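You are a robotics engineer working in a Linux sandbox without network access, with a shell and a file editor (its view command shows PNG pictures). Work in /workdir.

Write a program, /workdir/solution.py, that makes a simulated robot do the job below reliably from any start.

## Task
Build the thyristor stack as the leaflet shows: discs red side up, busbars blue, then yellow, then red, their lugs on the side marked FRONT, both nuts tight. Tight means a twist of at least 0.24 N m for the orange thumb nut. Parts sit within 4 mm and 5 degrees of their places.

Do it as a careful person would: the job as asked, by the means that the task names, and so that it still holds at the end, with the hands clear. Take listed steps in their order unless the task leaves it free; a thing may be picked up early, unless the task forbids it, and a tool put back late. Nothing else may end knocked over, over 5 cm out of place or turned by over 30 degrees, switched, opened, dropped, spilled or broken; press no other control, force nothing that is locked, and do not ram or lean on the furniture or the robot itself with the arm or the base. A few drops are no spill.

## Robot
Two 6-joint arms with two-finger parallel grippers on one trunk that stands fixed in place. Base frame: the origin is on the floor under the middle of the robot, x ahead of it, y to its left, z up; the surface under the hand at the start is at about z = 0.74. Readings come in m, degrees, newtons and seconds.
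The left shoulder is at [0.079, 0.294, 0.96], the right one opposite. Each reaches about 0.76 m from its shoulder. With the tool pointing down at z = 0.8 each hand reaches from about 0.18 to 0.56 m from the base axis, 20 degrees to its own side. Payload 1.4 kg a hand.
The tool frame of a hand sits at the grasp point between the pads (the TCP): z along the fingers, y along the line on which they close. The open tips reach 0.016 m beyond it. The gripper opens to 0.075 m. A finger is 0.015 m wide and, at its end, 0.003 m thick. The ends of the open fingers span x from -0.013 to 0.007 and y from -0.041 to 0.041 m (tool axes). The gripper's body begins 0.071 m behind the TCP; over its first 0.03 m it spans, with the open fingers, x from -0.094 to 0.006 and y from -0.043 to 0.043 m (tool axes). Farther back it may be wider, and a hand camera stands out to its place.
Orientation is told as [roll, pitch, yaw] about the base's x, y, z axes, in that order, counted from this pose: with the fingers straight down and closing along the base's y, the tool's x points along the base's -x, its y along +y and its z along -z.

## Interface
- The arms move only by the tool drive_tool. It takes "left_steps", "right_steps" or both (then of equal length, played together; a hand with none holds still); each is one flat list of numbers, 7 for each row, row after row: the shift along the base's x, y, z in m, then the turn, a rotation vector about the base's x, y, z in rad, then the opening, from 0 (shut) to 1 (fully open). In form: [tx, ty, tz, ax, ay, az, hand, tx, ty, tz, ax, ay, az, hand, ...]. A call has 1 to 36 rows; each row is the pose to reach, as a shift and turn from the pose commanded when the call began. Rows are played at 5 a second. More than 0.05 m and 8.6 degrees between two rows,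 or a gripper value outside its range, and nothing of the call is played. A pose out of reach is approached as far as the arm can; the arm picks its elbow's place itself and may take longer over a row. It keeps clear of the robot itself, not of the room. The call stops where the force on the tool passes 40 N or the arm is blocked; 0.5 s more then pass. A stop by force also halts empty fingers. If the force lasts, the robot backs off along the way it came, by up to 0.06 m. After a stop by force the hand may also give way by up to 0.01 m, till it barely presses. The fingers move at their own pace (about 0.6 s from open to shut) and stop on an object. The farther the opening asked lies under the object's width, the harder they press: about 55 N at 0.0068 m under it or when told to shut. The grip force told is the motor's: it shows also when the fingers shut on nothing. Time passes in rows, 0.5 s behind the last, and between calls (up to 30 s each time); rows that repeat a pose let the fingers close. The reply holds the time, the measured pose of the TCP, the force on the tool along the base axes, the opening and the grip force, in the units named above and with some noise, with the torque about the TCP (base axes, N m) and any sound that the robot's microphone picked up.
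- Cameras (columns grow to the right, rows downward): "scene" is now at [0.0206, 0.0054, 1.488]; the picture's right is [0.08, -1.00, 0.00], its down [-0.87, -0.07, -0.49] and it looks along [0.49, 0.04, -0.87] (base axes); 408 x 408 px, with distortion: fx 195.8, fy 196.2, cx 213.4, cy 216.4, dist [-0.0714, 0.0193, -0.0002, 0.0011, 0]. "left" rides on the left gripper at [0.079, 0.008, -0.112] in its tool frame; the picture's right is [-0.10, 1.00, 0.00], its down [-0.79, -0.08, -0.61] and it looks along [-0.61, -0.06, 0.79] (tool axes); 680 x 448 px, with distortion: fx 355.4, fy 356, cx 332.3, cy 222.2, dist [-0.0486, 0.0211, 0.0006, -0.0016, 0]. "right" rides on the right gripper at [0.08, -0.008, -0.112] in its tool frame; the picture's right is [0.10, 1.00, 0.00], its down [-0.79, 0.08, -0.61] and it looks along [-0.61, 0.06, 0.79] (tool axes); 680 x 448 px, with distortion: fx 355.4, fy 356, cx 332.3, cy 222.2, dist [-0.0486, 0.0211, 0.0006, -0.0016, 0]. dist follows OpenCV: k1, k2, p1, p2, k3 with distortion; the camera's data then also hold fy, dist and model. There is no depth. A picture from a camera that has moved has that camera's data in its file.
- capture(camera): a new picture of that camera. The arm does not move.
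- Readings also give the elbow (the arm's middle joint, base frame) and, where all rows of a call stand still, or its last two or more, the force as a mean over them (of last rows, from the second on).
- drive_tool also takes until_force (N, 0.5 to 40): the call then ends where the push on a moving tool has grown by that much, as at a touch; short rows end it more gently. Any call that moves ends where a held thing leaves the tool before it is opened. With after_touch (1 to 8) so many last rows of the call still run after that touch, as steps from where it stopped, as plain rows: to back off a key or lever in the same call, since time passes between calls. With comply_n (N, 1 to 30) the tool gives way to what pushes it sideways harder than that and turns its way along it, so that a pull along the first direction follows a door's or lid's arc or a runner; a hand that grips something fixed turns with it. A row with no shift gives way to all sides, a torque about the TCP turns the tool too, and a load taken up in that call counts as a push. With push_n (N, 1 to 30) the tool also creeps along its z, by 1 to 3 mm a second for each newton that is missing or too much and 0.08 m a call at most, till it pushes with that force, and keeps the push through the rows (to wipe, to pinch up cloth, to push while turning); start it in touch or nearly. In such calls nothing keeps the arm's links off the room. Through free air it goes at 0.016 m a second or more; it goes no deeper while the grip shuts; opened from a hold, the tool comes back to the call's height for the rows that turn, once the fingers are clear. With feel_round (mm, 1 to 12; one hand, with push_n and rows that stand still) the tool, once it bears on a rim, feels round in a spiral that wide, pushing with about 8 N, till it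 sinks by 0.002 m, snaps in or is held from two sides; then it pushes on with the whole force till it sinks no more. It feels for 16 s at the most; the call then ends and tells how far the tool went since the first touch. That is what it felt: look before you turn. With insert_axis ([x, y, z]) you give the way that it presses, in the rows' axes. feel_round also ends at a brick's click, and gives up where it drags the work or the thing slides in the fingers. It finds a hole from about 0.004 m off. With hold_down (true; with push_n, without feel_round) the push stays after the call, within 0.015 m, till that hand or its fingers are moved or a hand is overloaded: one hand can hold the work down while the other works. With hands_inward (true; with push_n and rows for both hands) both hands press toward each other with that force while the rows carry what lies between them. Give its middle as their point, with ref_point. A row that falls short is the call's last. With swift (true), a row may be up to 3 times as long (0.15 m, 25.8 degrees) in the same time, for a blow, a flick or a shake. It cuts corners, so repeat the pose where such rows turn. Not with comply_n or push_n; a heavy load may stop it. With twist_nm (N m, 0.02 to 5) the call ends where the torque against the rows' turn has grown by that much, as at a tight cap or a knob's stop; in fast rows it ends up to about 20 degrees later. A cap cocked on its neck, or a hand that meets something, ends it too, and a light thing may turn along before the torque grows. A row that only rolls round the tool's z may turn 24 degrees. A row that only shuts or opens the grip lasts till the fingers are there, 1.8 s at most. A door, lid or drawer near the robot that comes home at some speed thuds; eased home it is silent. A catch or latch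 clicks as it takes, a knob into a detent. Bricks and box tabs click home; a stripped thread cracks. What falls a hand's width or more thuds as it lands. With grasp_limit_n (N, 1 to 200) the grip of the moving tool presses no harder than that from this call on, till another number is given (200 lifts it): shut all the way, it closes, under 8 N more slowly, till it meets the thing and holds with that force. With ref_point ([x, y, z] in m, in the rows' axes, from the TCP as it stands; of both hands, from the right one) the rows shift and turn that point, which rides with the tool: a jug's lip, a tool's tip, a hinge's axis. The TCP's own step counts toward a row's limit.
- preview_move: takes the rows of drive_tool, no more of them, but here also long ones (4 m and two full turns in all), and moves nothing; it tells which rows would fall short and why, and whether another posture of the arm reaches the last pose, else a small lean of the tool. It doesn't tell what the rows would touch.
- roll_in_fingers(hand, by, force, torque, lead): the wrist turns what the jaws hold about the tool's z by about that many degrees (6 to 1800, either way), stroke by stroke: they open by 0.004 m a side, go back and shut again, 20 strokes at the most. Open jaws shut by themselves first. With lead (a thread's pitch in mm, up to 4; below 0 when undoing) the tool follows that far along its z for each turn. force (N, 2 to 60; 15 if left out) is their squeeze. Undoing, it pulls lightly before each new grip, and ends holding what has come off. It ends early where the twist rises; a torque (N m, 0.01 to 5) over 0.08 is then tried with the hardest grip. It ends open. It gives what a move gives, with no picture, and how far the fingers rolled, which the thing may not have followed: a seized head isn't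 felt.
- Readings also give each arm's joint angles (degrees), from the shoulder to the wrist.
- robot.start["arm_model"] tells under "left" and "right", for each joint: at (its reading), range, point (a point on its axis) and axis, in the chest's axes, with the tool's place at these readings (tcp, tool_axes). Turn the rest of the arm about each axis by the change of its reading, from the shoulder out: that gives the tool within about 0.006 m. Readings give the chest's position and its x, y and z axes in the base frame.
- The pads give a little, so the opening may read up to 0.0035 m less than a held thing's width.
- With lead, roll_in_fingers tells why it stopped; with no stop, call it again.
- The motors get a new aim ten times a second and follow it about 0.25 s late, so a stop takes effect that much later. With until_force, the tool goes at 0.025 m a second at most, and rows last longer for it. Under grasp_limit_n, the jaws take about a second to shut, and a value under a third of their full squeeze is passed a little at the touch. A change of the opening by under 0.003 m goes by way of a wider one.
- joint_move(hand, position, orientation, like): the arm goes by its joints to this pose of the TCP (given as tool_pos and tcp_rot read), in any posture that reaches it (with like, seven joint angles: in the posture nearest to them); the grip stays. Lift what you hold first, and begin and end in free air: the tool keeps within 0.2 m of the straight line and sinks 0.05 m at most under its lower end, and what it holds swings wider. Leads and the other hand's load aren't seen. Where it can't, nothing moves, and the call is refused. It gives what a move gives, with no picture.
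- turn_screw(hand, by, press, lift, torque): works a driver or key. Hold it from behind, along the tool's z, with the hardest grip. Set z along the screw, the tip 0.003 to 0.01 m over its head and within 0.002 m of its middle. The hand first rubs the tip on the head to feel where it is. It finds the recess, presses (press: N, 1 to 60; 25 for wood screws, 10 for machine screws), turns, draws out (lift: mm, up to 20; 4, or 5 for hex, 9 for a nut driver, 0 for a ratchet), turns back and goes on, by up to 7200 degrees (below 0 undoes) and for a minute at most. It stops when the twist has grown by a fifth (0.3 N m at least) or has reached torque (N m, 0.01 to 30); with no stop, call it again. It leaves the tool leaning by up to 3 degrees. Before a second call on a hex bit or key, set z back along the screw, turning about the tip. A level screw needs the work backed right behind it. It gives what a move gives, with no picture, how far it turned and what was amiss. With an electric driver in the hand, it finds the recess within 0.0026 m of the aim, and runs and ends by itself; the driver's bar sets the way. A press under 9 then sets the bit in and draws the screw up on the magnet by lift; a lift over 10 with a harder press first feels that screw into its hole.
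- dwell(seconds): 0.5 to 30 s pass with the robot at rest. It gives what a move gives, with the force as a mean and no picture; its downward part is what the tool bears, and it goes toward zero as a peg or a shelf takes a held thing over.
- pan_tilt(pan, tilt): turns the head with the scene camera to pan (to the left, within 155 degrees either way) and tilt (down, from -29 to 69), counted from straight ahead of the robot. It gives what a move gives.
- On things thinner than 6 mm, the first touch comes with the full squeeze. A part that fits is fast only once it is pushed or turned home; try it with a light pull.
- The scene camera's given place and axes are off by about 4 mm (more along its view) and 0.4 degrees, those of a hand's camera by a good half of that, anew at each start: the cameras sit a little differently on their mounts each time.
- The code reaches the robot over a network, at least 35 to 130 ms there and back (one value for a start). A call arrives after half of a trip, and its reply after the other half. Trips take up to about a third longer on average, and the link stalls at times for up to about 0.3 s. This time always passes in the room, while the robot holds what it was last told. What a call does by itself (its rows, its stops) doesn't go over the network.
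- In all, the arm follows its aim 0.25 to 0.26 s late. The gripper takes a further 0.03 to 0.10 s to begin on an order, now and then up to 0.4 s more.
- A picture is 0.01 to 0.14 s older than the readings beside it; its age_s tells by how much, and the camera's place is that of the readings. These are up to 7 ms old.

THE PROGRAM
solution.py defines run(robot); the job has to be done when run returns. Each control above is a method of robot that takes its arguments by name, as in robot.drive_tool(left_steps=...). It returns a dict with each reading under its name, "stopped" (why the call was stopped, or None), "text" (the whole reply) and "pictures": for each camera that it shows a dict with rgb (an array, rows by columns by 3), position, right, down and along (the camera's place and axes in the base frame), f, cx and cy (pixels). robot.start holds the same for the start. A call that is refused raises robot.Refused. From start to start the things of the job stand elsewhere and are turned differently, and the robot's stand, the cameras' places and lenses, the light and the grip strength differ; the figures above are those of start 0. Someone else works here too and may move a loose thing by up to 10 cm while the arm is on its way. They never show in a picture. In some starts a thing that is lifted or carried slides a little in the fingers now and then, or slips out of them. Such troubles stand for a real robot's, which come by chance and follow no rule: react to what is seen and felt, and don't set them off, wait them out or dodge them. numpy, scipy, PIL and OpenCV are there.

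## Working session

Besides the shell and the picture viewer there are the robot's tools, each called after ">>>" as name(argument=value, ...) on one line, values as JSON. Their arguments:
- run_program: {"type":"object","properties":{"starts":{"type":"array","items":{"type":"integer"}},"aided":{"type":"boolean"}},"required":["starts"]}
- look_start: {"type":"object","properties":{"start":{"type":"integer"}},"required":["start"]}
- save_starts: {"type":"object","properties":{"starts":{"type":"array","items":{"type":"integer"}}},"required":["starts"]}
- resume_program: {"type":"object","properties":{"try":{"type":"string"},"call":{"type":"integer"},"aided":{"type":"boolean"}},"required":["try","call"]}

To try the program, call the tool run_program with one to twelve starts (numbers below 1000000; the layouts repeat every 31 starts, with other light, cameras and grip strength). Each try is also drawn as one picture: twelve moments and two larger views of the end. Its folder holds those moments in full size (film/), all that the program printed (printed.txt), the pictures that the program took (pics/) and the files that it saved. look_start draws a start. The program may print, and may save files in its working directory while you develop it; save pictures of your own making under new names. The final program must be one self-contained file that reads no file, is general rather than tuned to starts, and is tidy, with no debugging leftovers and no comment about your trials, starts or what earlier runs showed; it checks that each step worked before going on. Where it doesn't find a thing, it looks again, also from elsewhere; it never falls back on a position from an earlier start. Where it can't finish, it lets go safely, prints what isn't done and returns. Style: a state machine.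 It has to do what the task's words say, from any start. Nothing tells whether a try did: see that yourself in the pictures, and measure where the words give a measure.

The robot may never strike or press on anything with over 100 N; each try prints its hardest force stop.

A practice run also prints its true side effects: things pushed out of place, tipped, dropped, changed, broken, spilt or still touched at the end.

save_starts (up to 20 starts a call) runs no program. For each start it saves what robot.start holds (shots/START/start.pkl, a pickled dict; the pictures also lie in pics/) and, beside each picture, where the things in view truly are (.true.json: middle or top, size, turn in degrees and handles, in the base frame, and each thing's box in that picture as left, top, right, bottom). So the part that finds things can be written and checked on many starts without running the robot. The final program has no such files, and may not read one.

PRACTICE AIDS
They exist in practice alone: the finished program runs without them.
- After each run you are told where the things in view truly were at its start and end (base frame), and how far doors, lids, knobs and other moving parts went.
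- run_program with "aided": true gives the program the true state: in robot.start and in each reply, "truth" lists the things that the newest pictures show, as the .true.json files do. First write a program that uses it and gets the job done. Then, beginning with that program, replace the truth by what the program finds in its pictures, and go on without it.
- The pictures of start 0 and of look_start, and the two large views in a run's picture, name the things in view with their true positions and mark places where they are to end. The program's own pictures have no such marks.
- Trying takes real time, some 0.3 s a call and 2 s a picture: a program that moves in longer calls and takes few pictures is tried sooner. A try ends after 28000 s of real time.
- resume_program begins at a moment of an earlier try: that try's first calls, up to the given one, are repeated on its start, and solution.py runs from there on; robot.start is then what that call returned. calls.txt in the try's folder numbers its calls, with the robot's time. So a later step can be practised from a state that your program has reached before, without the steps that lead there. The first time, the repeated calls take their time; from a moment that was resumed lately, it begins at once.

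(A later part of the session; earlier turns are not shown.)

```bash
cd /workdir; cat src/d_vision.py src/e_room.py src/f_arm.py
```

```text
# ---------------------------------------------------------------- pictures

def camera_pose(picture):
    u, _, vt = np.linalg.svd(np.c_[picture['right'], picture['down'], picture['along']])
    T = shift(*picture['position'])
    T[:3, :3] = u @ vt
    return T


def sample(image, uv):
    flat = uv.reshape(-1, uv.shape[-2], 2).astype(np.float32)
    values = np.concatenate([cv2.remap(image, part, None, cv2.INTER_LINEAR, borderMode=cv2.BORDER_REPLICATE)
                             for part in np.array_split(flat, len(flat) // 30000 + 1)])
    return values.reshape(uv.shape[:-1] + image.shape[2:])


class Picture:
    def __init__(self, data):
        self.rgb = np.asarray(data['rgb'], np.float32)
        self.size = np.array(self.rgb.shape[1::-1])
        self.focal = np.array([data['f'], data.get('fy', data['f'])])
        self.centre = np.array([data['cx'], data['cy']])
        self.lens = np.array(data.get('dist', np.zeros(5)), float)
        self.smooth = cv2.GaussianBlur(self.rgb, (0, 0), 0.7)
        level = np.median(self.smooth, (0, 1)) + 15
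        image = self.smooth * (90 / np.sqrt(level * level.mean())).astype(np.float32)
        self.gx, self.gy = cv2.Scharr(image, -1, 1, 0) / 32, cv2.Scharr(image, -1, 0, 1) / 32
        xx, yy, xy = (cv2.GaussianBlur((a * b).sum(2), (0, 0), 1.5)
                      for a, b in ((self.gx, self.gx), (self.gy, self.gy), (self.gx, self.gy)))
        self.grain = np.dstack([xx - yy, 2 * xy]) / (xx + yy + 6)[..., None]

    def project(self, points):
        """Pixels of points that are given in the camera's axes."""
        depth = np.maximum(points[..., 2], 1e-3)
        x, y = points[..., 0] / depth, points[..., 1] / depth
        r = np.minimum(x * x + y * y, 2.5)
        k1, k2, p1, p2 = self.lens[:4]
        g = 1 + k1 * r + k2 * r * r
        return np.stack([x * g + 2 * p1 * x * y + p2 * (r + 2 * x * x),
                         y * g + p1 * (r + 2 * y * y) + 2 * p2 * x * y], -1) * self.focal + self.centre

    def onto(self, eye, pixels, height):
        """Where the rays of some pixels come down to a height; far off where they never do."""
        rays = np.c_[(pixels - self.centre) / self.focal, np.ones(len(pixels))]
        for _ in range(4):
            rays[:, :2] += (pixels - self.project(rays)) / self.focal
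        rays = rays @ eye[:3, :3].T
        return eye[:3, 3] + rays * ((height - eye[2, 3]) / np.minimum(rays[:, 2], -1e-3))[:, None]

    @cached_property
    def labels(self):
        """The colour of each pixel. The mat is the common tint that is greener than another common one."""
        logs = np.log(self.smooth + 4)
        tints = np.dstack([logs[..., 0] - logs[..., 1], logs[..., 2] - logs[..., 1], logs.mean(2)]).reshape(-1, 3)
        counts, bins, _ = np.histogram2d(*tints[::5, :2].T, 200, [[-2, 2]] * 2)
        counts = ndimage.gaussian_filter(counts, 1.5)
        peak = np.unravel_index((counts * np.roll(counts, (-15, -4), (0, 1))).argmax(), counts.shape)
        mat = tints[norm(tints[:, :2] - bins[list(peak)] - 0.01) < 0.08]
        tints = (tints - np.r_[np.median(mat[:, :2], 0), np.percentile(mat[:, 2], 60)]) * [1, 1, 0.2]
        shades = np.vstack([np.linspace(*ends, 3) for ends in COLOURS.values()]) * [1, 1, 0.2]
        return (((shades ** 2).sum(1) - 2 * tints @ shades.T).argmin(1) // 3).reshape(self.rgb.shape[:2])

    def labels_without(self, hulls):
        """The labels, with some colours blacked out over each of some hulls that are given in the camera's axes."""
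        labels = self.labels.copy()
        for hull, colours in hulls:
            if (hull[:, 2] > 0.02).all():
                outline = cv2.convexHull(self.project(hull).round().astype(np.int32))
                covered = cv2.fillConvexPoly(np.zeros(labels.shape, np.uint8), outline, 1) > 0
                labels[covered] = np.where(np.isin(labels[covered], colours), BLACK, labels[covered])
        return labels

    def likeness(self, shape, T, labels):
        """How well the colours fit a shape at each of the poses T. Black may hide anything."""
        points, colours = carry(T, shape.spots[:, :3]), shape.spots[:, 6]
        facing = (shape.spots[:, 3:6] @ T[:, :3, :3].swapaxes(1, 2) * points).sum(2) < -0.15 * norm(points)
        u, v = np.clip(self.project(points).round().astype(int) + 1, 0, self.size + 1).transpose(2, 0, 1)
        seen = np.pad(labels, 1, constant_values=BLACK)[v, u]
        match = ((seen == colours) + 0.45 * (seen == BLACK)) * facing
        kinds = colours[:, None] == np.unique(colours)
        weights = np.sqrt(facing @ kinds.astype(float)) + 1e-6
        return (match @ kinds / weights).sum(1) / weights.sum(1)

    def candidates(self, shape, rest, sigma, eye, labels, allowed, averted=np.pi):
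        """The likeness and the pose of the best few places for a thing that rests about so over the bench.

        Its corners must lie at allowed points, and its front must not be averted from the eye by more than an angle.
        """
        random, count = np.random.default_rng(0), 2500
        base = box_corners(shape.corners.min(0), shape.corners.max(0))[::2]
        spots = shape.spots[shape.spots[:, 3:6] @ rest[2, :3] > 0.2]
        pixels = np.argwhere(labels[::2, ::2] == spots[0, 6])[:, ::-1] * 2
        pixels = pixels[allowed(self.onto(eye, pixels, TABLE + carry(rest, spots[:, :3])[:, 2].mean()))]
        if len(pixels) < 6:
            return []
        T = turn(2, random.uniform(-np.pi, np.pi, count)) @ shift(z=TABLE) @ rest
        marks = carry(T, random.choice(spots[spots[:, 6] == spots[0, 6]], (count, 1))[..., :3])[:, 0]
        T[:, :3, 3] += self.onto(eye, random.choice(pixels, count), marks[:, 2]) - marks
        stride = np.where(sigma * [0, 0, 1, 1, 1, 0] > 0, sigma / 4, spread(5 + 40 * shape.radius, 0, 0, 8))
        for scale, keep in ((1.5, 24), (1, 16), (0.5, 8), (0.25, 6), (0, 3)):
            scores = self.likeness(shape, inv(eye) @ T, labels) - ~allowed(carry(T, base)).all(1)
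            scores -= abs(wrap(np.arctan2(*(eye - T)[:, 1::-1, 3].T) + np.pi / 2 - yaw_of(T))) > averted
            marks, best = carry(T, HOLES if shape.symmetry else np.outer([0, shape.height], EZ)), []
            while len(best) < keep and scores.max() > -1:
                best.append((scores.max(), T[scores.argmax()]))
                scores[norm(marks - marks[scores.argmax()]).mean(1) < 10 * MM] = -1
            steps = random.normal(size=(600, 6)) * stride * scale
            steps[:len(best)] = 0
            T = stepped(np.array([pose for _, pose in best])[np.arange(600) % len(best)], steps)
        return best

    def shows(self, points, blockers):
        uv = self.project(points)
        ok = (uv > 3).all(1) & (uv < self.size - 4).all(1) & (points[:, 2] > 0.03)
        ok[ok] = ~hidden(np.zeros(3), points[ok], blockers)
        return ok

    def across(self, points, along, dark):
        """Pixels of edge points, the normals of the edges there, and which way is darker."""
        uv = self.project(points)
        tangent = self.project(points + 1e-4 * along) - uv
        normal = tangent[..., ::-1] * [-1, 1] / (norm(tangent)[..., None] + 1e-12)
        return uv, normal, np.sign(((self.project(points + 1e-4 * dark) - uv) * normal).sum(-1))

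    def edge_offsets(self, uv, normal, darker, span):
        """How far along each normal the likeliest edge lies, and whether there is one."""
        steps = np.arange(-span, span + 0.01, 0.5)
        line = uv[:, None] + steps[:, None] * normal[:, None]
        gx, gy = sample(self.gx, line), sample(self.gy, line)
        nx, ny = normal[:, 0, None, None], normal[:, 1, None, None]
        slope = gx * nx + gy * ny
        strength = norm(slope)
        peak = np.zeros(strength.shape, bool)
        peak[:, 1:-1] = (strength[:, 1:-1] >= strength[:, :-2]) & (strength[:, 1:-1] > strength[:, 2:])
        peak &= (norm(gy * nx - gx * ny) < 0.6 * strength) & (strength > 2) & (darker[:, None] * slope.sum(2) <= 0)
        score = peak * np.sqrt(np.minimum(strength, 14)) * np.exp(-(steps / span) ** 2)
        rows, best = np.arange(len(uv)), score.argmax(1)
        found, best = score[rows, best] > 0, np.clip(best, 1, len(steps) - 2)
        a, b, c = (strength[rows, best + k] for k in (-1, 0, 1))
        return found * (steps[best] + 0.25 * (a - c) / np.minimum(a - 2 * b + c, -1e-6)), found

    def facing_edges(self, shape, T, blockers):
        edges = shape.outline(inv(T)[:3, 3])
        return edges[self.shows(carry(T, edges[:, :3]), np.concatenate([blockers, moved_solids(T, shape.solids)]))]

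    def sweep(self, shape, T, doubt, blockers, keep=4):
        """The poses near T whose edges best follow the grain of the picture."""
        edges = self.facing_edges(shape, T, blockers)
        if len(edges) < 8:
            return [T]
        edges, random = edges[::len(edges) // 60 + 1], np.random.default_rng(0)
        values, axes = np.linalg.eigh(doubt)
        best = np.zeros((1, 6))
        for scale, count in ((1.1, 2000), (0.3, 800), (0.15, 400)):
            x = best[np.arange(count) % len(best)]
            x[len(best):] += scale * (random.normal(size=(count - len(best), 6)) * np.sqrt(abs(values))) @ axes.T
            poses = T @ nudge(x)
            uv = self.project(carry(poses, edges[:, :3]))
            t = self.project(carry(poses, edges[:, :3] + 1e-4 * edges[:, 3:6])) - uv
            twice = np.stack([t[..., 1] ** 2 - t[..., 0] ** 2, -2 * t[..., 0] * t[..., 1]], -1)
            score = (sample(self.grain, uv) * twice / (norm(twice)[..., None] + 1e-12)).sum(2).mean(1)
            chosen = []
            while len(chosen) < 12 and score.max() > -1:
                chosen.append(score.argmax())
                score[norm(uv[:, ::6] - uv[chosen[-1], ::6]).mean(1) < 3] = -1
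            best = x[chosen]
        return list(T @ nudge(best[:keep]))


class Fit:
    """A shape laid onto the edges of a picture, starting from a guess."""

    def __init__(self, picture, shape, expected, doubt, blockers, guess=None, spans=(5, 4, 3, 2.5, 2)):
        self.share, self.count, self.surprise, self.T = 0.0, 0, np.inf, expected
        prior = np.linalg.inv(doubt + np.diag(spread(0.1, 0.1, 0.1, 0.1) ** 2))
        x = np.zeros(6) if guess is None else step_between(np.eye(4), inv(expected) @ guess)
        for round_, span in enumerate(spans):
            T = expected @ nudge(x)
            if round_ % 2 == 0:
                edges = picture.facing_edges(shape, T, blockers)
            if len(edges) < 8:
                return
            points, R = carry(T, edges[:, :3]), T[:3, :3]
            uv, normal, darker = picture.across(points, edges[:, 3:6] @ R.T, edges[:, 6:] @ R.T)
            offset, found = picture.edge_offsets(uv, normal, darker, span)
            slope = ((picture.project(points + 1e-5 * R.T[:, None]) - uv) * normal).sum(2).T / 1e-5
            J, dx = np.c_[slope, np.cross(edges[:, :3], slope)], np.zeros(6)
            for scale in (0.6, 0.45, 0.35, 0.35):
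                w = found / (1 + ((offset - J @ dx) / (scale * span)) ** 2) ** 2 / 0.6 ** 2
                self.weight = (J.T * w) @ J
                self.pull = self.weight @ x + (J.T * w) @ offset
                dx = np.linalg.solve(self.weight + prior, self.pull) - x
            x = x + dx
        self.matched = found & (abs(offset - J @ dx) < 1)
        self.T, self.edges, self.surprise = expected @ nudge(x), edges, x @ prior @ x
        self.share, self.count = self.matched.mean(), len(edges)


def best_fit(picture, shape, expected, doubt, blockers, guess=None):
    """Fit from the expected pose; sweep for better beginnings when that is not clearly right."""
    fits = [Fit(picture, shape, expected, doubt, blockers, guess)]
    blur = np.sqrt(np.trace(doubt[:3, :3])) * picture.focal[0] / norm(expected[:3, 3])
    if blur > 5 or (blur > 2.5 and fits[0].share < 0.7):
        starts = picture.sweep(shape, expected if guess is None else guess, doubt, blockers)
        fits += [Fit(picture, shape, expected, doubt, blockers, start) for start in starts]
    return max(fits, key=lambda fit: fit.share * np.sqrt(fit.count) - 0.02 * min(fit.surprise, 100))


class Fingers:
    """The outline of the open fingers, as their own camera sees it."""

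    solids = np.zeros((0, FACES, 4))

    def __init__(self, opening):
        rows = []
        for a, b, count in zip(FINGER_OUTLINE, FINGER_OUTLINE[1:], (8, 10, 2, 5, 12)):
            inward = np.array([-0.004, 0.003, -0.008]) - (a + b) / 2
            for t in np.arange(1, count + 1) / (count + 1):
                rows.append(np.r_[a + t * (b - a) + opening / 2 * EY, (b - a) / norm(b - a), inward / norm(inward)])
        self.rows = np.vstack([rows, np.array(rows) * np.tile([1, -1, 1], 3)])

    def outline(self, eye):
        return self.rows


# ---------------------------------------------------------------- keeping clear of things

FAR, NOWHERE = 20 * MM, -9.0
BARE, UNSEEN, ODD = 0, 1, 3
TRUNK = np.eye(4), np.array([-0.3, -0.5, 0]), np.array([0.165, 0.5, 0.95])
HAND_BALLS = np.array([[0, 25, -5, 27], [0, -25, -5, 27], [-25, 25, -42, 40], [-25, -25, -42, 40], [-45, 0, -85, 68],
                       [-44, 0, -140, 38], [-44, 0, -180, 38], [87, 0, -122, 30], [35, 0, -125, 25]]) * MM
WRIST_BALLS = np.array([[74, 0, 0, 40], [74, 0, 45, 42], [74, 0, 78, 42], [25, 0, 38, 42]]) * MM
ARM_RADII = np.r_[WRIST_BALLS[:, 3], np.array([45, 45, 48, 50, 55]) * MM]
BALL_RADII = np.r_[HAND_BALLS[:, 3], ARM_RADII]


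class Thing(Frame):
    """A shape at an uncertain place. One that is lost lies far below the spot where it was last known."""

    def __init__(self, belief, shape):
        super().__init__(belief, shift(0.45, 0, NOWHERE) @ turn(2, -np.pi / 2), np.zeros(6))
        self.shape, self.slack, self.met = shape, None, False

    def lost(self):
        return self.world()[2, 3] < 0

    def middle(self):
        return carry(self.world(), self.shape.middle[None])[0]

    def askew(self):
        T = self.world()
        return T[2, 2] < np.cos(5 * DEG) or T[2, 3] > TABLE + 5 * MM

    def free(self, sigma):
        """Errors of a pose, from those in upright axes, less the turn that a round thing does not show."""
        upright = inv(self.world())
        upright[:3, 3] = 0
        return adjoint(upright) * sigma * np.c_[[1, 1, 1, 1, 1, self.shape.symmetry > 0]]


def balls(frames):
    """Middles of the balls that cover a hand, its wrist and its forearm."""
    elbow, wrist = frames[..., 2:3, :3, 3], frames[..., 3:4, :3, 3]
    forearm = wrist + np.linspace(0, 1, 5)[:, None] * (elbow - wrist)
    return np.concatenate([carry(frames[..., 6, :, :], HAND_BALLS[:, :3]),
                           carry(frames[..., 3, :, :], WRIST_BALLS[:, :3]), forearm], -2)


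def nearest(distance, T, things):
    """How near a body at each of the poses T comes to the things, up to FAR."""
    least = np.full(len(T), FAR)
    if things and len(T):
        clumps = np.concatenate([carry(thing.world(), thing.shape.clumps) for thing in things])
        V = inv(T)
        pose, clump = np.nonzero(distance(carry(V, clumps.mean(1))) < FAR + CLUMP)
        np.minimum.at(least, pose, distance(carry(V[pose], clumps[clump])).min(1, initial=FAR))
    return least


class Room:
    """The things, the mat that they lie on, and what stands round it."""

    def __init__(self, belief, shapes, shoulders):
        self.belief, self.shoulders = belief, shoulders
        self.things = [Thing(belief, shape) for shape in shapes]
        self.mat, self.leaflet = Thing(belief, None), Thing(belief, leaflet_shape())
        self.patches = self.worth = self.visits = np.zeros(0)
        self.thought_away = []

    def others(self, *left_out):
        return [thing for thing in self.things if thing not in [*left_out, *self.thought_away] and not thing.lost()]

    def lost(self):
        return [thing for thing in self.things if thing.lost() and thing.parent is None]

    def lose(self, thing):
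        self.belief.put(thing, shift(z=NOWHERE) @ thing.world(), np.zeros(6))
        self.search_anew()

    def search_anew(self):
        """Each patch of the bench near the arms is worth a look; more, near where a thing was last known."""
        half = self.mat.shape.corners.max(0) - 20 * MM
        points = carry(self.mat.T, np.stack(grid(*[spaced(-end, end, 25 * MM) for end in half[:2]], [0]), 1))
        card = moved_solids(self.leaflet.T, self.leaflet.shape.solids)
        self.patches = points[self.within_reach(points, 0.8) & ~hidden(self.shoulders.mean(0), points + 0.01 * EZ, card)]
        self.worth, self.visits = np.full(len(self.patches), UNSEEN), np.zeros(len(self.patches))
        for thing in self.lost():
            if thing.met:
                self.worth[norm((self.patches - thing.middle())[:, :2]) < 0.07] = ODD

    def looks_owed(self):
        return np.maximum(self.worth - self.visits, 0)

    def within_reach(self, points, reach):
        return norm(points[..., None, :2] - self.shoulders[:, :2]).min(-1) < reach

    def inside(self, points):
        """How far points lie within the edges of the bench."""
        return (self.mat.shape.corners.max(0) - abs(carry(inv(self.mat.T), points)))[..., :2].min(-1)

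    def over_bench(self, points):
        """Distance of points from the bench top."""
        half = self.mat.shape.corners.max(0)[:2] + 8 * MM
        return box_distance(carry(inv(self.mat.T), points), np.r_[-half, -0.1], np.r_[half, 0])

    def margin(self, shape, T):
        """How far a thing at the poses T lies within the edges of the bench."""
        return self.inside(carry(T, shape.corners)).min(-1)

    def from_walls(self, points):
        slabs = [(thing.T @ T, low, high) for thing in (self.mat, self.leaflet) for T, low, high in thing.shape.slabs]
        return np.min([box_distance(carry(inv(T), points), low, high) for T, low, high in slabs + [TRUNK]], 0)

    def gap(self, arm, q, opening, things, tips=0.0):
        """Clearance of an arm in the postures q. Its fingertips may come nearer by tips."""
        frames = arm.hand.frames(q)
        T, links = frames[:, 6], balls(frames)[:, len(HAND_BALLS):]
        fingers, body = (carry(T, points) for points in arm.gripper.corners(opening))
        gaps = [nearest(lambda points: arm.gripper.distance(points, opening, tips), T, things),
                self.over_bench(fingers).min(1) * (1 + 1.5 * tips / MM), self.over_bench(body).min(1),
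                self.from_walls(np.concatenate([fingers, body], 1)).min(1),
                (self.from_walls(links) - ARM_RADII).min(1)]
        for thing in things:
            if thing.shape.radius > 0.1:
                points = carry(thing.world(), thing.shape.clumps[::3, 0])
                gaps.append((norm(links[:, :, None] - points) - ARM_RADII[:, None]).min((1, 2)))
        return np.min(gaps, 0)

    def gap_of(self, shape, T, things):
        """Clearance of a thing at the poses T from other things and the walls."""
        return np.minimum(nearest(shape.field, T, things), self.from_walls(carry(T, shape.corners)).min(1))


def apart(own, other):
    """Clearance between the balls of one arm in many postures and those of the other in some."""
    gaps = norm(own[:, None, :, None] - other[None, :, None]) - BALL_RADII[:, None] - BALL_RADII
    return gaps.min((1, 2, 3))
# ---------------------------------------------------------------- driving an arm

ROW_SHIFT, ROW_TURN, MOST_ROWS = 35 * MM, 6.5 * DEG, 36


def length(A, B):
    """The rows that it takes from A to B at full pace."""
    step = step_between(A, B)
    return np.maximum(norm(step[..., :3]) / ROW_SHIFT, norm(step[..., 3:]) / ROW_TURN)


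def eased(A, B, pace):
    count = int(length(A, B) / pace) + 1
    return stepped(A, np.r_[np.arange(count) + 0.5, count][:, None] / count * step_between(A, B))


class Arm:
    """Commands are the wanted joint readings, plus a learnt trim, plus what friction and the load take away."""

    STIFFNESS = np.array([80, 80, 80, 10, 10, 10])
    FRICTION = np.array([0.1, 0.33, 0.3, 0.22, 0.18, 0.16]) * DEG

    def __init__(self, robot, belief, side):
        self.robot, self.side, self.sign = robot, side, 1 if side == 'left' else -1
        self.gripper = Gripper(self.sign)
        self.hand = Hand(belief, shift(*np.add(robot.start['chest position'], [0.06, 0.3 * self.sign, 0])))
        self.take(robot.start)
        self.mounts = [inv(self.reading) @ camera_pose(robot.start['pictures'][side])]
        self.eye = Frame(belief, self.mounts[0], spread(1.5, 3.5, 0.2, 0.2), self.hand)
        self.command, self.aim, self.trim, self.lead = self.reading, self.hand.q, np.zeros(6), np.zeros(6)
        self.asked, self.force, self.load_point = self.opening, np.zeros(3), np.zeros((1, 3))
        self.held = self.partner = self.home = None
        self.picture, self.gripped = Picture(robot.start['pictures'][side]), 0.0

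    def take(self, reply):
        self.reading = shift(*reply[self.side + '_tool_pos'])
        self.reading[:3, :3] = Rotation.from_euler('xyz', reply[self.side + '_tcp_rot'], degrees=True).as_matrix()
        self.reading = self.reading @ DOWN
        self.opening = reply[self.side + '_opening']
        self.hand.read(self.reading)

    def take_picture(self):
        data = self.robot.capture(camera=self.side)['pictures'][self.side]
        self.mounts.append(inv(self.reading) @ camera_pose(data))
        mount = stepped(self.mounts[0], np.median(step_between(self.mounts[0], np.array(self.mounts)), 0))
        self.hand.read(camera_pose(data) @ inv(mount))
        self.picture = Picture(data)
        return self.picture

    def dropped(self):
        return self.held and self.opening < self.gripped - min(8 * MM, 0.7 * self.gripped + 0.3 * MM)

    def aimed(self):
        return self.hand.frames(self.aim)[6]

    def balls(self):
        return balls(self.hand.frames(self.hand.q))[None]

    def give(self, q, force):
        """How far each joint must be driven past its place to exert a force at the load point."""
        frames = chain(q)
        places, axes = joint_lines(frames)
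        levers = np.cross(axes, carry(frames[..., 6, :, :], self.load_point) - places)
        return (levers * force[..., None, :]).sum(-1) / self.STIFFNESS

    def lead_on(self, change):
        self.lead = np.clip(self.lead + 1.5 * change, -self.FRICTION, self.FRICTION)
        return self.lead

    def play(self, joints, opening=None, force=None, **options):
        """Play joint readings as rows, while what the tool exerts goes over to a force. Tells of a stop."""
        change = 0 * self.force if force is None else force - self.force
        ramp = min(max(3, norm(change) / 0.8), len(joints))
        forces = self.force + np.minimum(np.arange(1, len(joints) + 1) / ramp, 1)[:, None] * change
        openings = np.broadcast_to(self.asked if opening is None else opening, len(joints))
        leads = [self.lead_on(change) for change in np.diff(np.vstack([self.aim, joints]), axis=0)]
        poses = self.hand.place @ chain(joints + self.trim + leads + self.give(joints, forces))[:, 6]
        for part in np.array_split(np.arange(len(poses)), (len(poses) - 1) // MOST_ROWS + 1):
            rows = np.c_[step_between(self.command, poses[part]), np.clip(openings[part] / FULL_OPENING, 0, 1)]
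            try:
                reply = self.robot.drive_tool(**{self.side + '_steps': rows.ravel().tolist()}, **options)
            except self.robot.Refused as refusal:
                raise Trouble(f'a move was refused ({refusal})')
            last = part[-1]
            self.command, self.aim, self.asked, self.force = poses[last], joints[last], openings[last], forces[last]
            self.take(reply)
            self.partner.take(reply)
            if reply['stopped']:
                self.command, self.aim = self.reading, self.hand.q
                self.trim, self.lead = -self.give(self.aim, self.force), np.zeros(6)
            if self.dropped():
                raise Trouble(f'the {self.held.shape.name} slipped out')
            if reply['stopped']:
                return reply['stopped']
            if any(key.startswith(self.side + ' hand out of reach') for key in reply):
                self.aim = self.hand.q
                self.command = self.hand.place @ chain(self.aim + self.trim + self.give(self.aim, self.force))[6]
                raise Trouble(f'the {self.side} arm was held back')

    def follow(self, way, pace=1.0, **options):
        """Go through poses in straight lines."""
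        poses = np.concatenate([eased(A, B, pace) for A, B in zip([self.aimed(), *way], way)])
        joints, ok = self.hand.joints(poses, 0.5 * DEG, 6 * DEG)
        if not ok[-1]:
            raise Trouble(f'the {self.side} arm does not reach that far')
        stop = self.play(joints, **options)
        if stop:
            raise Trouble(f'the {self.side} arm was stopped ({stop})')

    def correction(self, point):
        """The small change of the joints that does most to bring a point of the tool to where it is aimed."""
        frames = chain(self.aim)
        places, axes = joint_lines(frames)
        J = np.vstack([np.cross(axes, carry(frames[6], point[None]) - places).T, 50 * MM * axes.T])
        return np.linalg.solve(J.T @ J + (20 * MM) ** 2 * np.eye(6), J.T @ J @ (self.aim - self.hand.q))

    def settle(self, T, tolerance, points=PAD, tries=5):
        """Trim the commands, in free air, until some points of the tool are where T has them."""
        if length(self.aimed(), T) > 0.15:
            self.follow([T], 0.3)
        q = self.hand.joints(T)[0]
        for _ in range(tries):
            miss = carry(self.hand.world(), points) - carry(T, points)
            if norm(miss * [1, 1, 0.6]).max() < tolerance:
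                break
            change = self.correction(points.mean(0))
            self.lead_on(0.5 * change)
            self.trim = np.clip(self.trim + 0.6 * change, -5 * DEG, 5 * DEG)
            self.play(q[None])
        return norm(carry(self.hand.world(), points) - carry(T, points)).max()

    def fingers(self, opening, **options):
        self.play(self.aim[None], opening, **options)

    def exert(self, force):
        self.play(np.tile(self.aim, (int(norm(force - self.force) / 0.8) + 3, 1)), force=force)
```

```bash
cd /workdir; cat src/g_eyes.py
```

```text
# ---------------------------------------------------------------- finding things and keeping track of them

SIGHTING, ROUGH_SIGHTING = spread(0.2, 0.2, 0.2, 0.2), spread(2, 2, 0.6, 0.6)
CREEP, PUSH = spread(0.04, 0.03, 0.02, 0.03), spread(6, 2, 2, 5)


def convincing(fit, share=0.52, count=12):
    return fit.count >= count and fit.share > share and fit.surprise < 30


def rectangle(points):
    """The pose and the half sizes of the least rectangle round nearly all of some points on the bench."""
    turns = turn(2, np.arange(0, 90, 0.5) * DEG)
    low, high = np.percentile(carry(inv(turns), points), [0.2, 99.8], axis=1)
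    best = (high - low)[:, :2].prod(1).argmin()
    return turns[best] @ shift(*(low + high)[best] / 2), (high - low)[best, :2] / 2


class Eyes:
    def __init__(self, belief, room):
        self.belief, self.room, self.moved = belief, room, False

    def calibrate(self, arm, picture):
        """Learn how a camera sits on its hand from the open fingers."""
        fit = best_fit(picture, Fingers(arm.opening), inv(arm.eye.T), self.belief.doubt(arm.hand, arm.eye),
                       Fingers.solids)
        if convincing(fit):
            self.belief.learn(arm.hand, arm.eye, fit.weight, fit.pull, spread(0.15, 0.15, 0.1, 0.1))

    def find_mat(self, data):
        """Measure the mat in a picture of the head camera. Tells whether it is there."""
        picture, room = Picture(data), self.room
        patches = ndimage.label(ndimage.binary_opening(picture.labels == MAT, np.ones((2, 2))))[0]
        pixels = np.argwhere((patches > 0) & (np.bincount(patches.ravel())[patches] > 60))[:, ::-1]
        points = picture.onto(camera_pose(data), pixels, TABLE)
        points = points[room.within_reach(points, 1.3)]
        if len(points) > 800:
            T, half = rectangle(points)
            room.mat.shape = mat_shape(half, carry(inv(T), room.shoulders))
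            self.belief.put(room.mat, T, spread(10, 0, 0, 1.5))
        return len(points) > 800

    def find_leaflet(self, data):
        picture, room = Picture(data), self.room
        found = picture.candidates(room.leaflet.shape, *room.leaflet.shape.rests[0], camera_pose(data), picture.labels,
                                   lambda points: room.inside(points) > -0.02, 55 * DEG)
        if found and found[0][0] > 0.7:
            self.belief.put(room.leaflet, found[0][1], spread(12, 0, 0, 2.5))
        return not room.leaflet.lost()

    def blockers(self, arm, things):
        """The solids that may hide something from an arm's camera, in its axes."""
        hands = [moved_solids(each.hand.world(), each.gripper.solids(each.opening, each is arm))
                 for each in (arm, arm.partner)]
        solids = np.concatenate(hands + [moved_solids(thing.world(), thing.shape.solids) for thing in things])
        return moved_solids(inv(arm.eye.world()), solids)

    def fit(self, arm, thing, slack=np.zeros((6, 1)), pinned=False):
        """Lay a thing onto the newest picture. If pinned, its place in the picture is known nearly."""
        T = inv(arm.eye.world()) @ thing.world()
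        doubt = self.belief.doubt(thing, arm.eye) + slack @ slack.T
        if pinned:
            sight = inv(T)[:3, 3] / norm(T[:3, 3])
            known = np.diag([0, 0, 0, 0, 0, (5 * DEG) ** -2])
            known[:3, :3] = (np.eye(3) - np.outer(sight, sight)) / (2 * MM + 0.12 * min(thing.shape.radius, 0.07)) ** 2
            doubt = np.linalg.solve(np.eye(6) + doubt @ known, doubt)
        return best_fit(arm.picture, thing.shape, T, doubt, self.blockers(arm, self.room.others(thing)))

    def accept(self, arm, thing, fit):
        self.belief.learn(thing, arm.eye, fit.weight, fit.pull, SIGHTING)

    def colours(self, arm, thing):
        """The colours that show where a thing should be, and those that it has there."""
        T, spots = inv(arm.eye.world()) @ thing.world(), thing.shape.spots
        points = carry(T, spots[:, :3])
        shown = ((spots[:, 3:6] @ T[:3, :3].T * points).sum(1) < -0.25 * norm(points)) & (spots[:, 6] != MAT)
        shown[shown] = arm.picture.shows(points[shown], self.blockers(arm, self.room.others(thing)))
        u, v = arm.picture.project(points[shown]).round().astype(int).T
        return arm.picture.labels[v, u], spots[shown, 6]

    def gone(self, arm, thing):
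        """Whether the bare mat shows where a thing should lie."""
        found = self.colours(arm, thing)[0] if thing.parent is None else []
        return len(found) >= 8 and (found == MAT).mean() > 0.65

    def guesses(self, arm, thing):
        """Poses that the colours of the newest picture suggest for a thing, with their errors.

        One that went astray may lie any way, also on other things and on top of the stack.
        """
        room, eye, shape, astray = self.room, arm.eye.world(), thing.shape, thing.met and thing.lost()
        foot, hands, every = room.things[0], self.blockers(arm, []), np.arange(len(COLOURS))
        others = [other for other in room.others(thing) if other.parent is not thing]
        labels = arm.picture.labels_without(
            [(carry(inv(eye) @ other.world(), hull), other.shape.spots[:, 6] if astray and other in others else every)
             for other in others + [room.leaflet] for hull in other.shape.hulls])

        def in_sight(points):
            rays = eye[:3, 3] - points
            return (room.inside(points) > -0.03) & (norm(rays) < np.minimum(3.2 * rays[..., 2], 0.65))

        def on_stack(points):
            return in_sight(points) & (norm((points - foot.middle())[..., :2]) < 0.11)

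        top = max([other.T[2, 3] + other.shape.height for other in others if other.parent is foot], default=0)
        for height, allowed in [(0, in_sight), (top, on_stack)][:2 if astray and top else 1]:
            for rest, sigma in shape.rests[:None if astray else 1]:
                for likeness, T in arm.picture.candidates(shape, shift(z=height) @ rest, sigma, eye, labels, allowed):
                    shown = arm.picture.shows(carry(inv(eye) @ T, shape.spots[:, :3]), hands).mean()
                    if likeness > 0.68 and shown > 0.85 - shape.radius:
                        yield T, np.maximum(sigma, spread(0, 2, 1, 0) * (height > 0))

    def find(self, arm, thing):
        """Look for a thing all over the newest picture, first by its colours and then by its edges."""
        before, twins, found = thing.T, thing.shape.twins, []
        for T, sigma in list(self.guesses(arm, thing)):
            thing.T = T @ twins[np.trace(inv(before) @ T @ twins, 0, 1, 2).argmax()]
            fit, level = self.fit(arm, thing, thing.free(sigma), pinned=True), sigma[3] < 8 * DEG
            if convincing(fit, 0.6 if level else 0.66, 30):
                likeness = arm.picture.likeness(thing.shape, fit.T[None], arm.picture.labels)[0]
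                found.append((fit.share + likeness + 0.08 * level, thing.T, thing.free(sigma), fit))
        thing.T = before
        if found:
            _, T, slack, fit = max(found, key=lambda entry: entry[0])
            self.belief.put(thing, T, slack)
            self.accept(arm, thing, fit)
            self.moved = thing.met = True
        return bool(found)

    def look_closer(self, arm, thing):
        """Seek a thing that was not seen at first: in its place, near it, and anywhere."""
        first, gone = self.fit(arm, thing), self.gone(arm, thing)
        if convincing(first) and not gone:
            self.accept(arm, thing, first)
            return True
        slack = thing.free(PUSH if thing.parent is None else 0.1 * PUSH) if thing.slack is None else thing.slack
        fit = self.fit(arm, thing, slack)
        if convincing(fit, 0.68, 25) and not gone:
            self.belief.loosen(thing, slack)
            self.accept(arm, thing, fit)
            return True
        if thing.parent is None and (gone or first.share < 0.5 and first.count >= 30) and self.find(arm, thing):
            return True
        if gone:
            self.room.lose(thing)
        return False

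    def look(self, arm):
        """Take a picture and refine the belief. Gives the things that were seen."""
        picture, room = arm.take_picture(), self.room
        V = inv(arm.eye.world())
        shown = [thing for thing in room.others()
                 if picture.shows(carry(V @ thing.world(), thing.shape.corners), Fingers.solids).any()]
        shown.sort(key=lambda thing: np.trace(self.belief.doubt(thing, arm.eye)) / thing.shape.radius)
        seen, doubtful = [], []
        for thing in shown:
            self.belief.loosen(thing, CREEP if thing.slack is None else 0.08 * thing.slack)
            fit = self.fit(arm, thing)
            if convincing(fit) and not self.gone(arm, thing):
                self.accept(arm, thing, fit)
                seen.append(thing)
            elif fit.count >= 20:
                doubtful.append(thing)
        if seen or len(doubtful) < 2 or self.sure_of(arm):
            seen += [thing for thing in doubtful if self.look_closer(arm, thing)]
            seen += [thing for thing in room.lost() if self.find(arm, thing)]
        return seen

    def sure_of(self, arm):
        return np.trace(self.belief.doubt(arm.eye, self.room.things[0])[:3, :3]) < (6 * MM) ** 2

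    def mat_goes_on(self, arm, fit):
        """Whether the mat's colour shows beyond what was taken for its edges."""
        points = carry(fit.T, np.vstack([fit.edges[:, :3] * scale for scale in (1.025, 1.09)]))
        return sample(np.float32(arm.picture.labels == MAT), arm.picture.project(points)[None]).mean() > 0.08

    def look_round(self, arm):
        """Look, and also check the edges of the mat and the leaflet, and note which patches of the bench are bare."""
        room = self.room
        if self.look(arm):
            for thing in (room.mat, room.leaflet):
                fit = None if thing.lost() else self.fit(arm, thing)
                if fit and convincing(fit, 0.6) and not (thing is room.mat and self.mat_goes_on(arm, fit)):
                    self.belief.learn(thing, arm.eye, fit.weight, fit.pull, ROUGH_SIGHTING)
        points = carry(inv(arm.eye.world()), room.patches)
        shown = arm.picture.shows(points, self.blockers(arm, room.others())) & (norm(points) < 0.55)
        bare = sample(ndimage.uniform_filter(np.float32(arm.picture.labels == MAT), 7), arm.picture.project(points)[None])[0]
        room.worth[shown & (bare < 0.1) & (room.worth > BARE)] = ODD
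        room.worth[shown & (bare > 0.5)] = BARE

    def lettered(self, arm, points):
        """Whether there is print on some points of a face; None if they do not show."""
        points = carry(inv(arm.eye.world()), points)
        shown = arm.picture.shows(points, self.blockers(arm, self.room.others()))
        if shown.mean() > 0.5:
            dark, light = np.percentile(sample(arm.picture.smooth, arm.picture.project(points[shown])[None])[0, :, 0],
                                        [15, 85])
            return light + 4 > 1.2 * (dark + 4)
```

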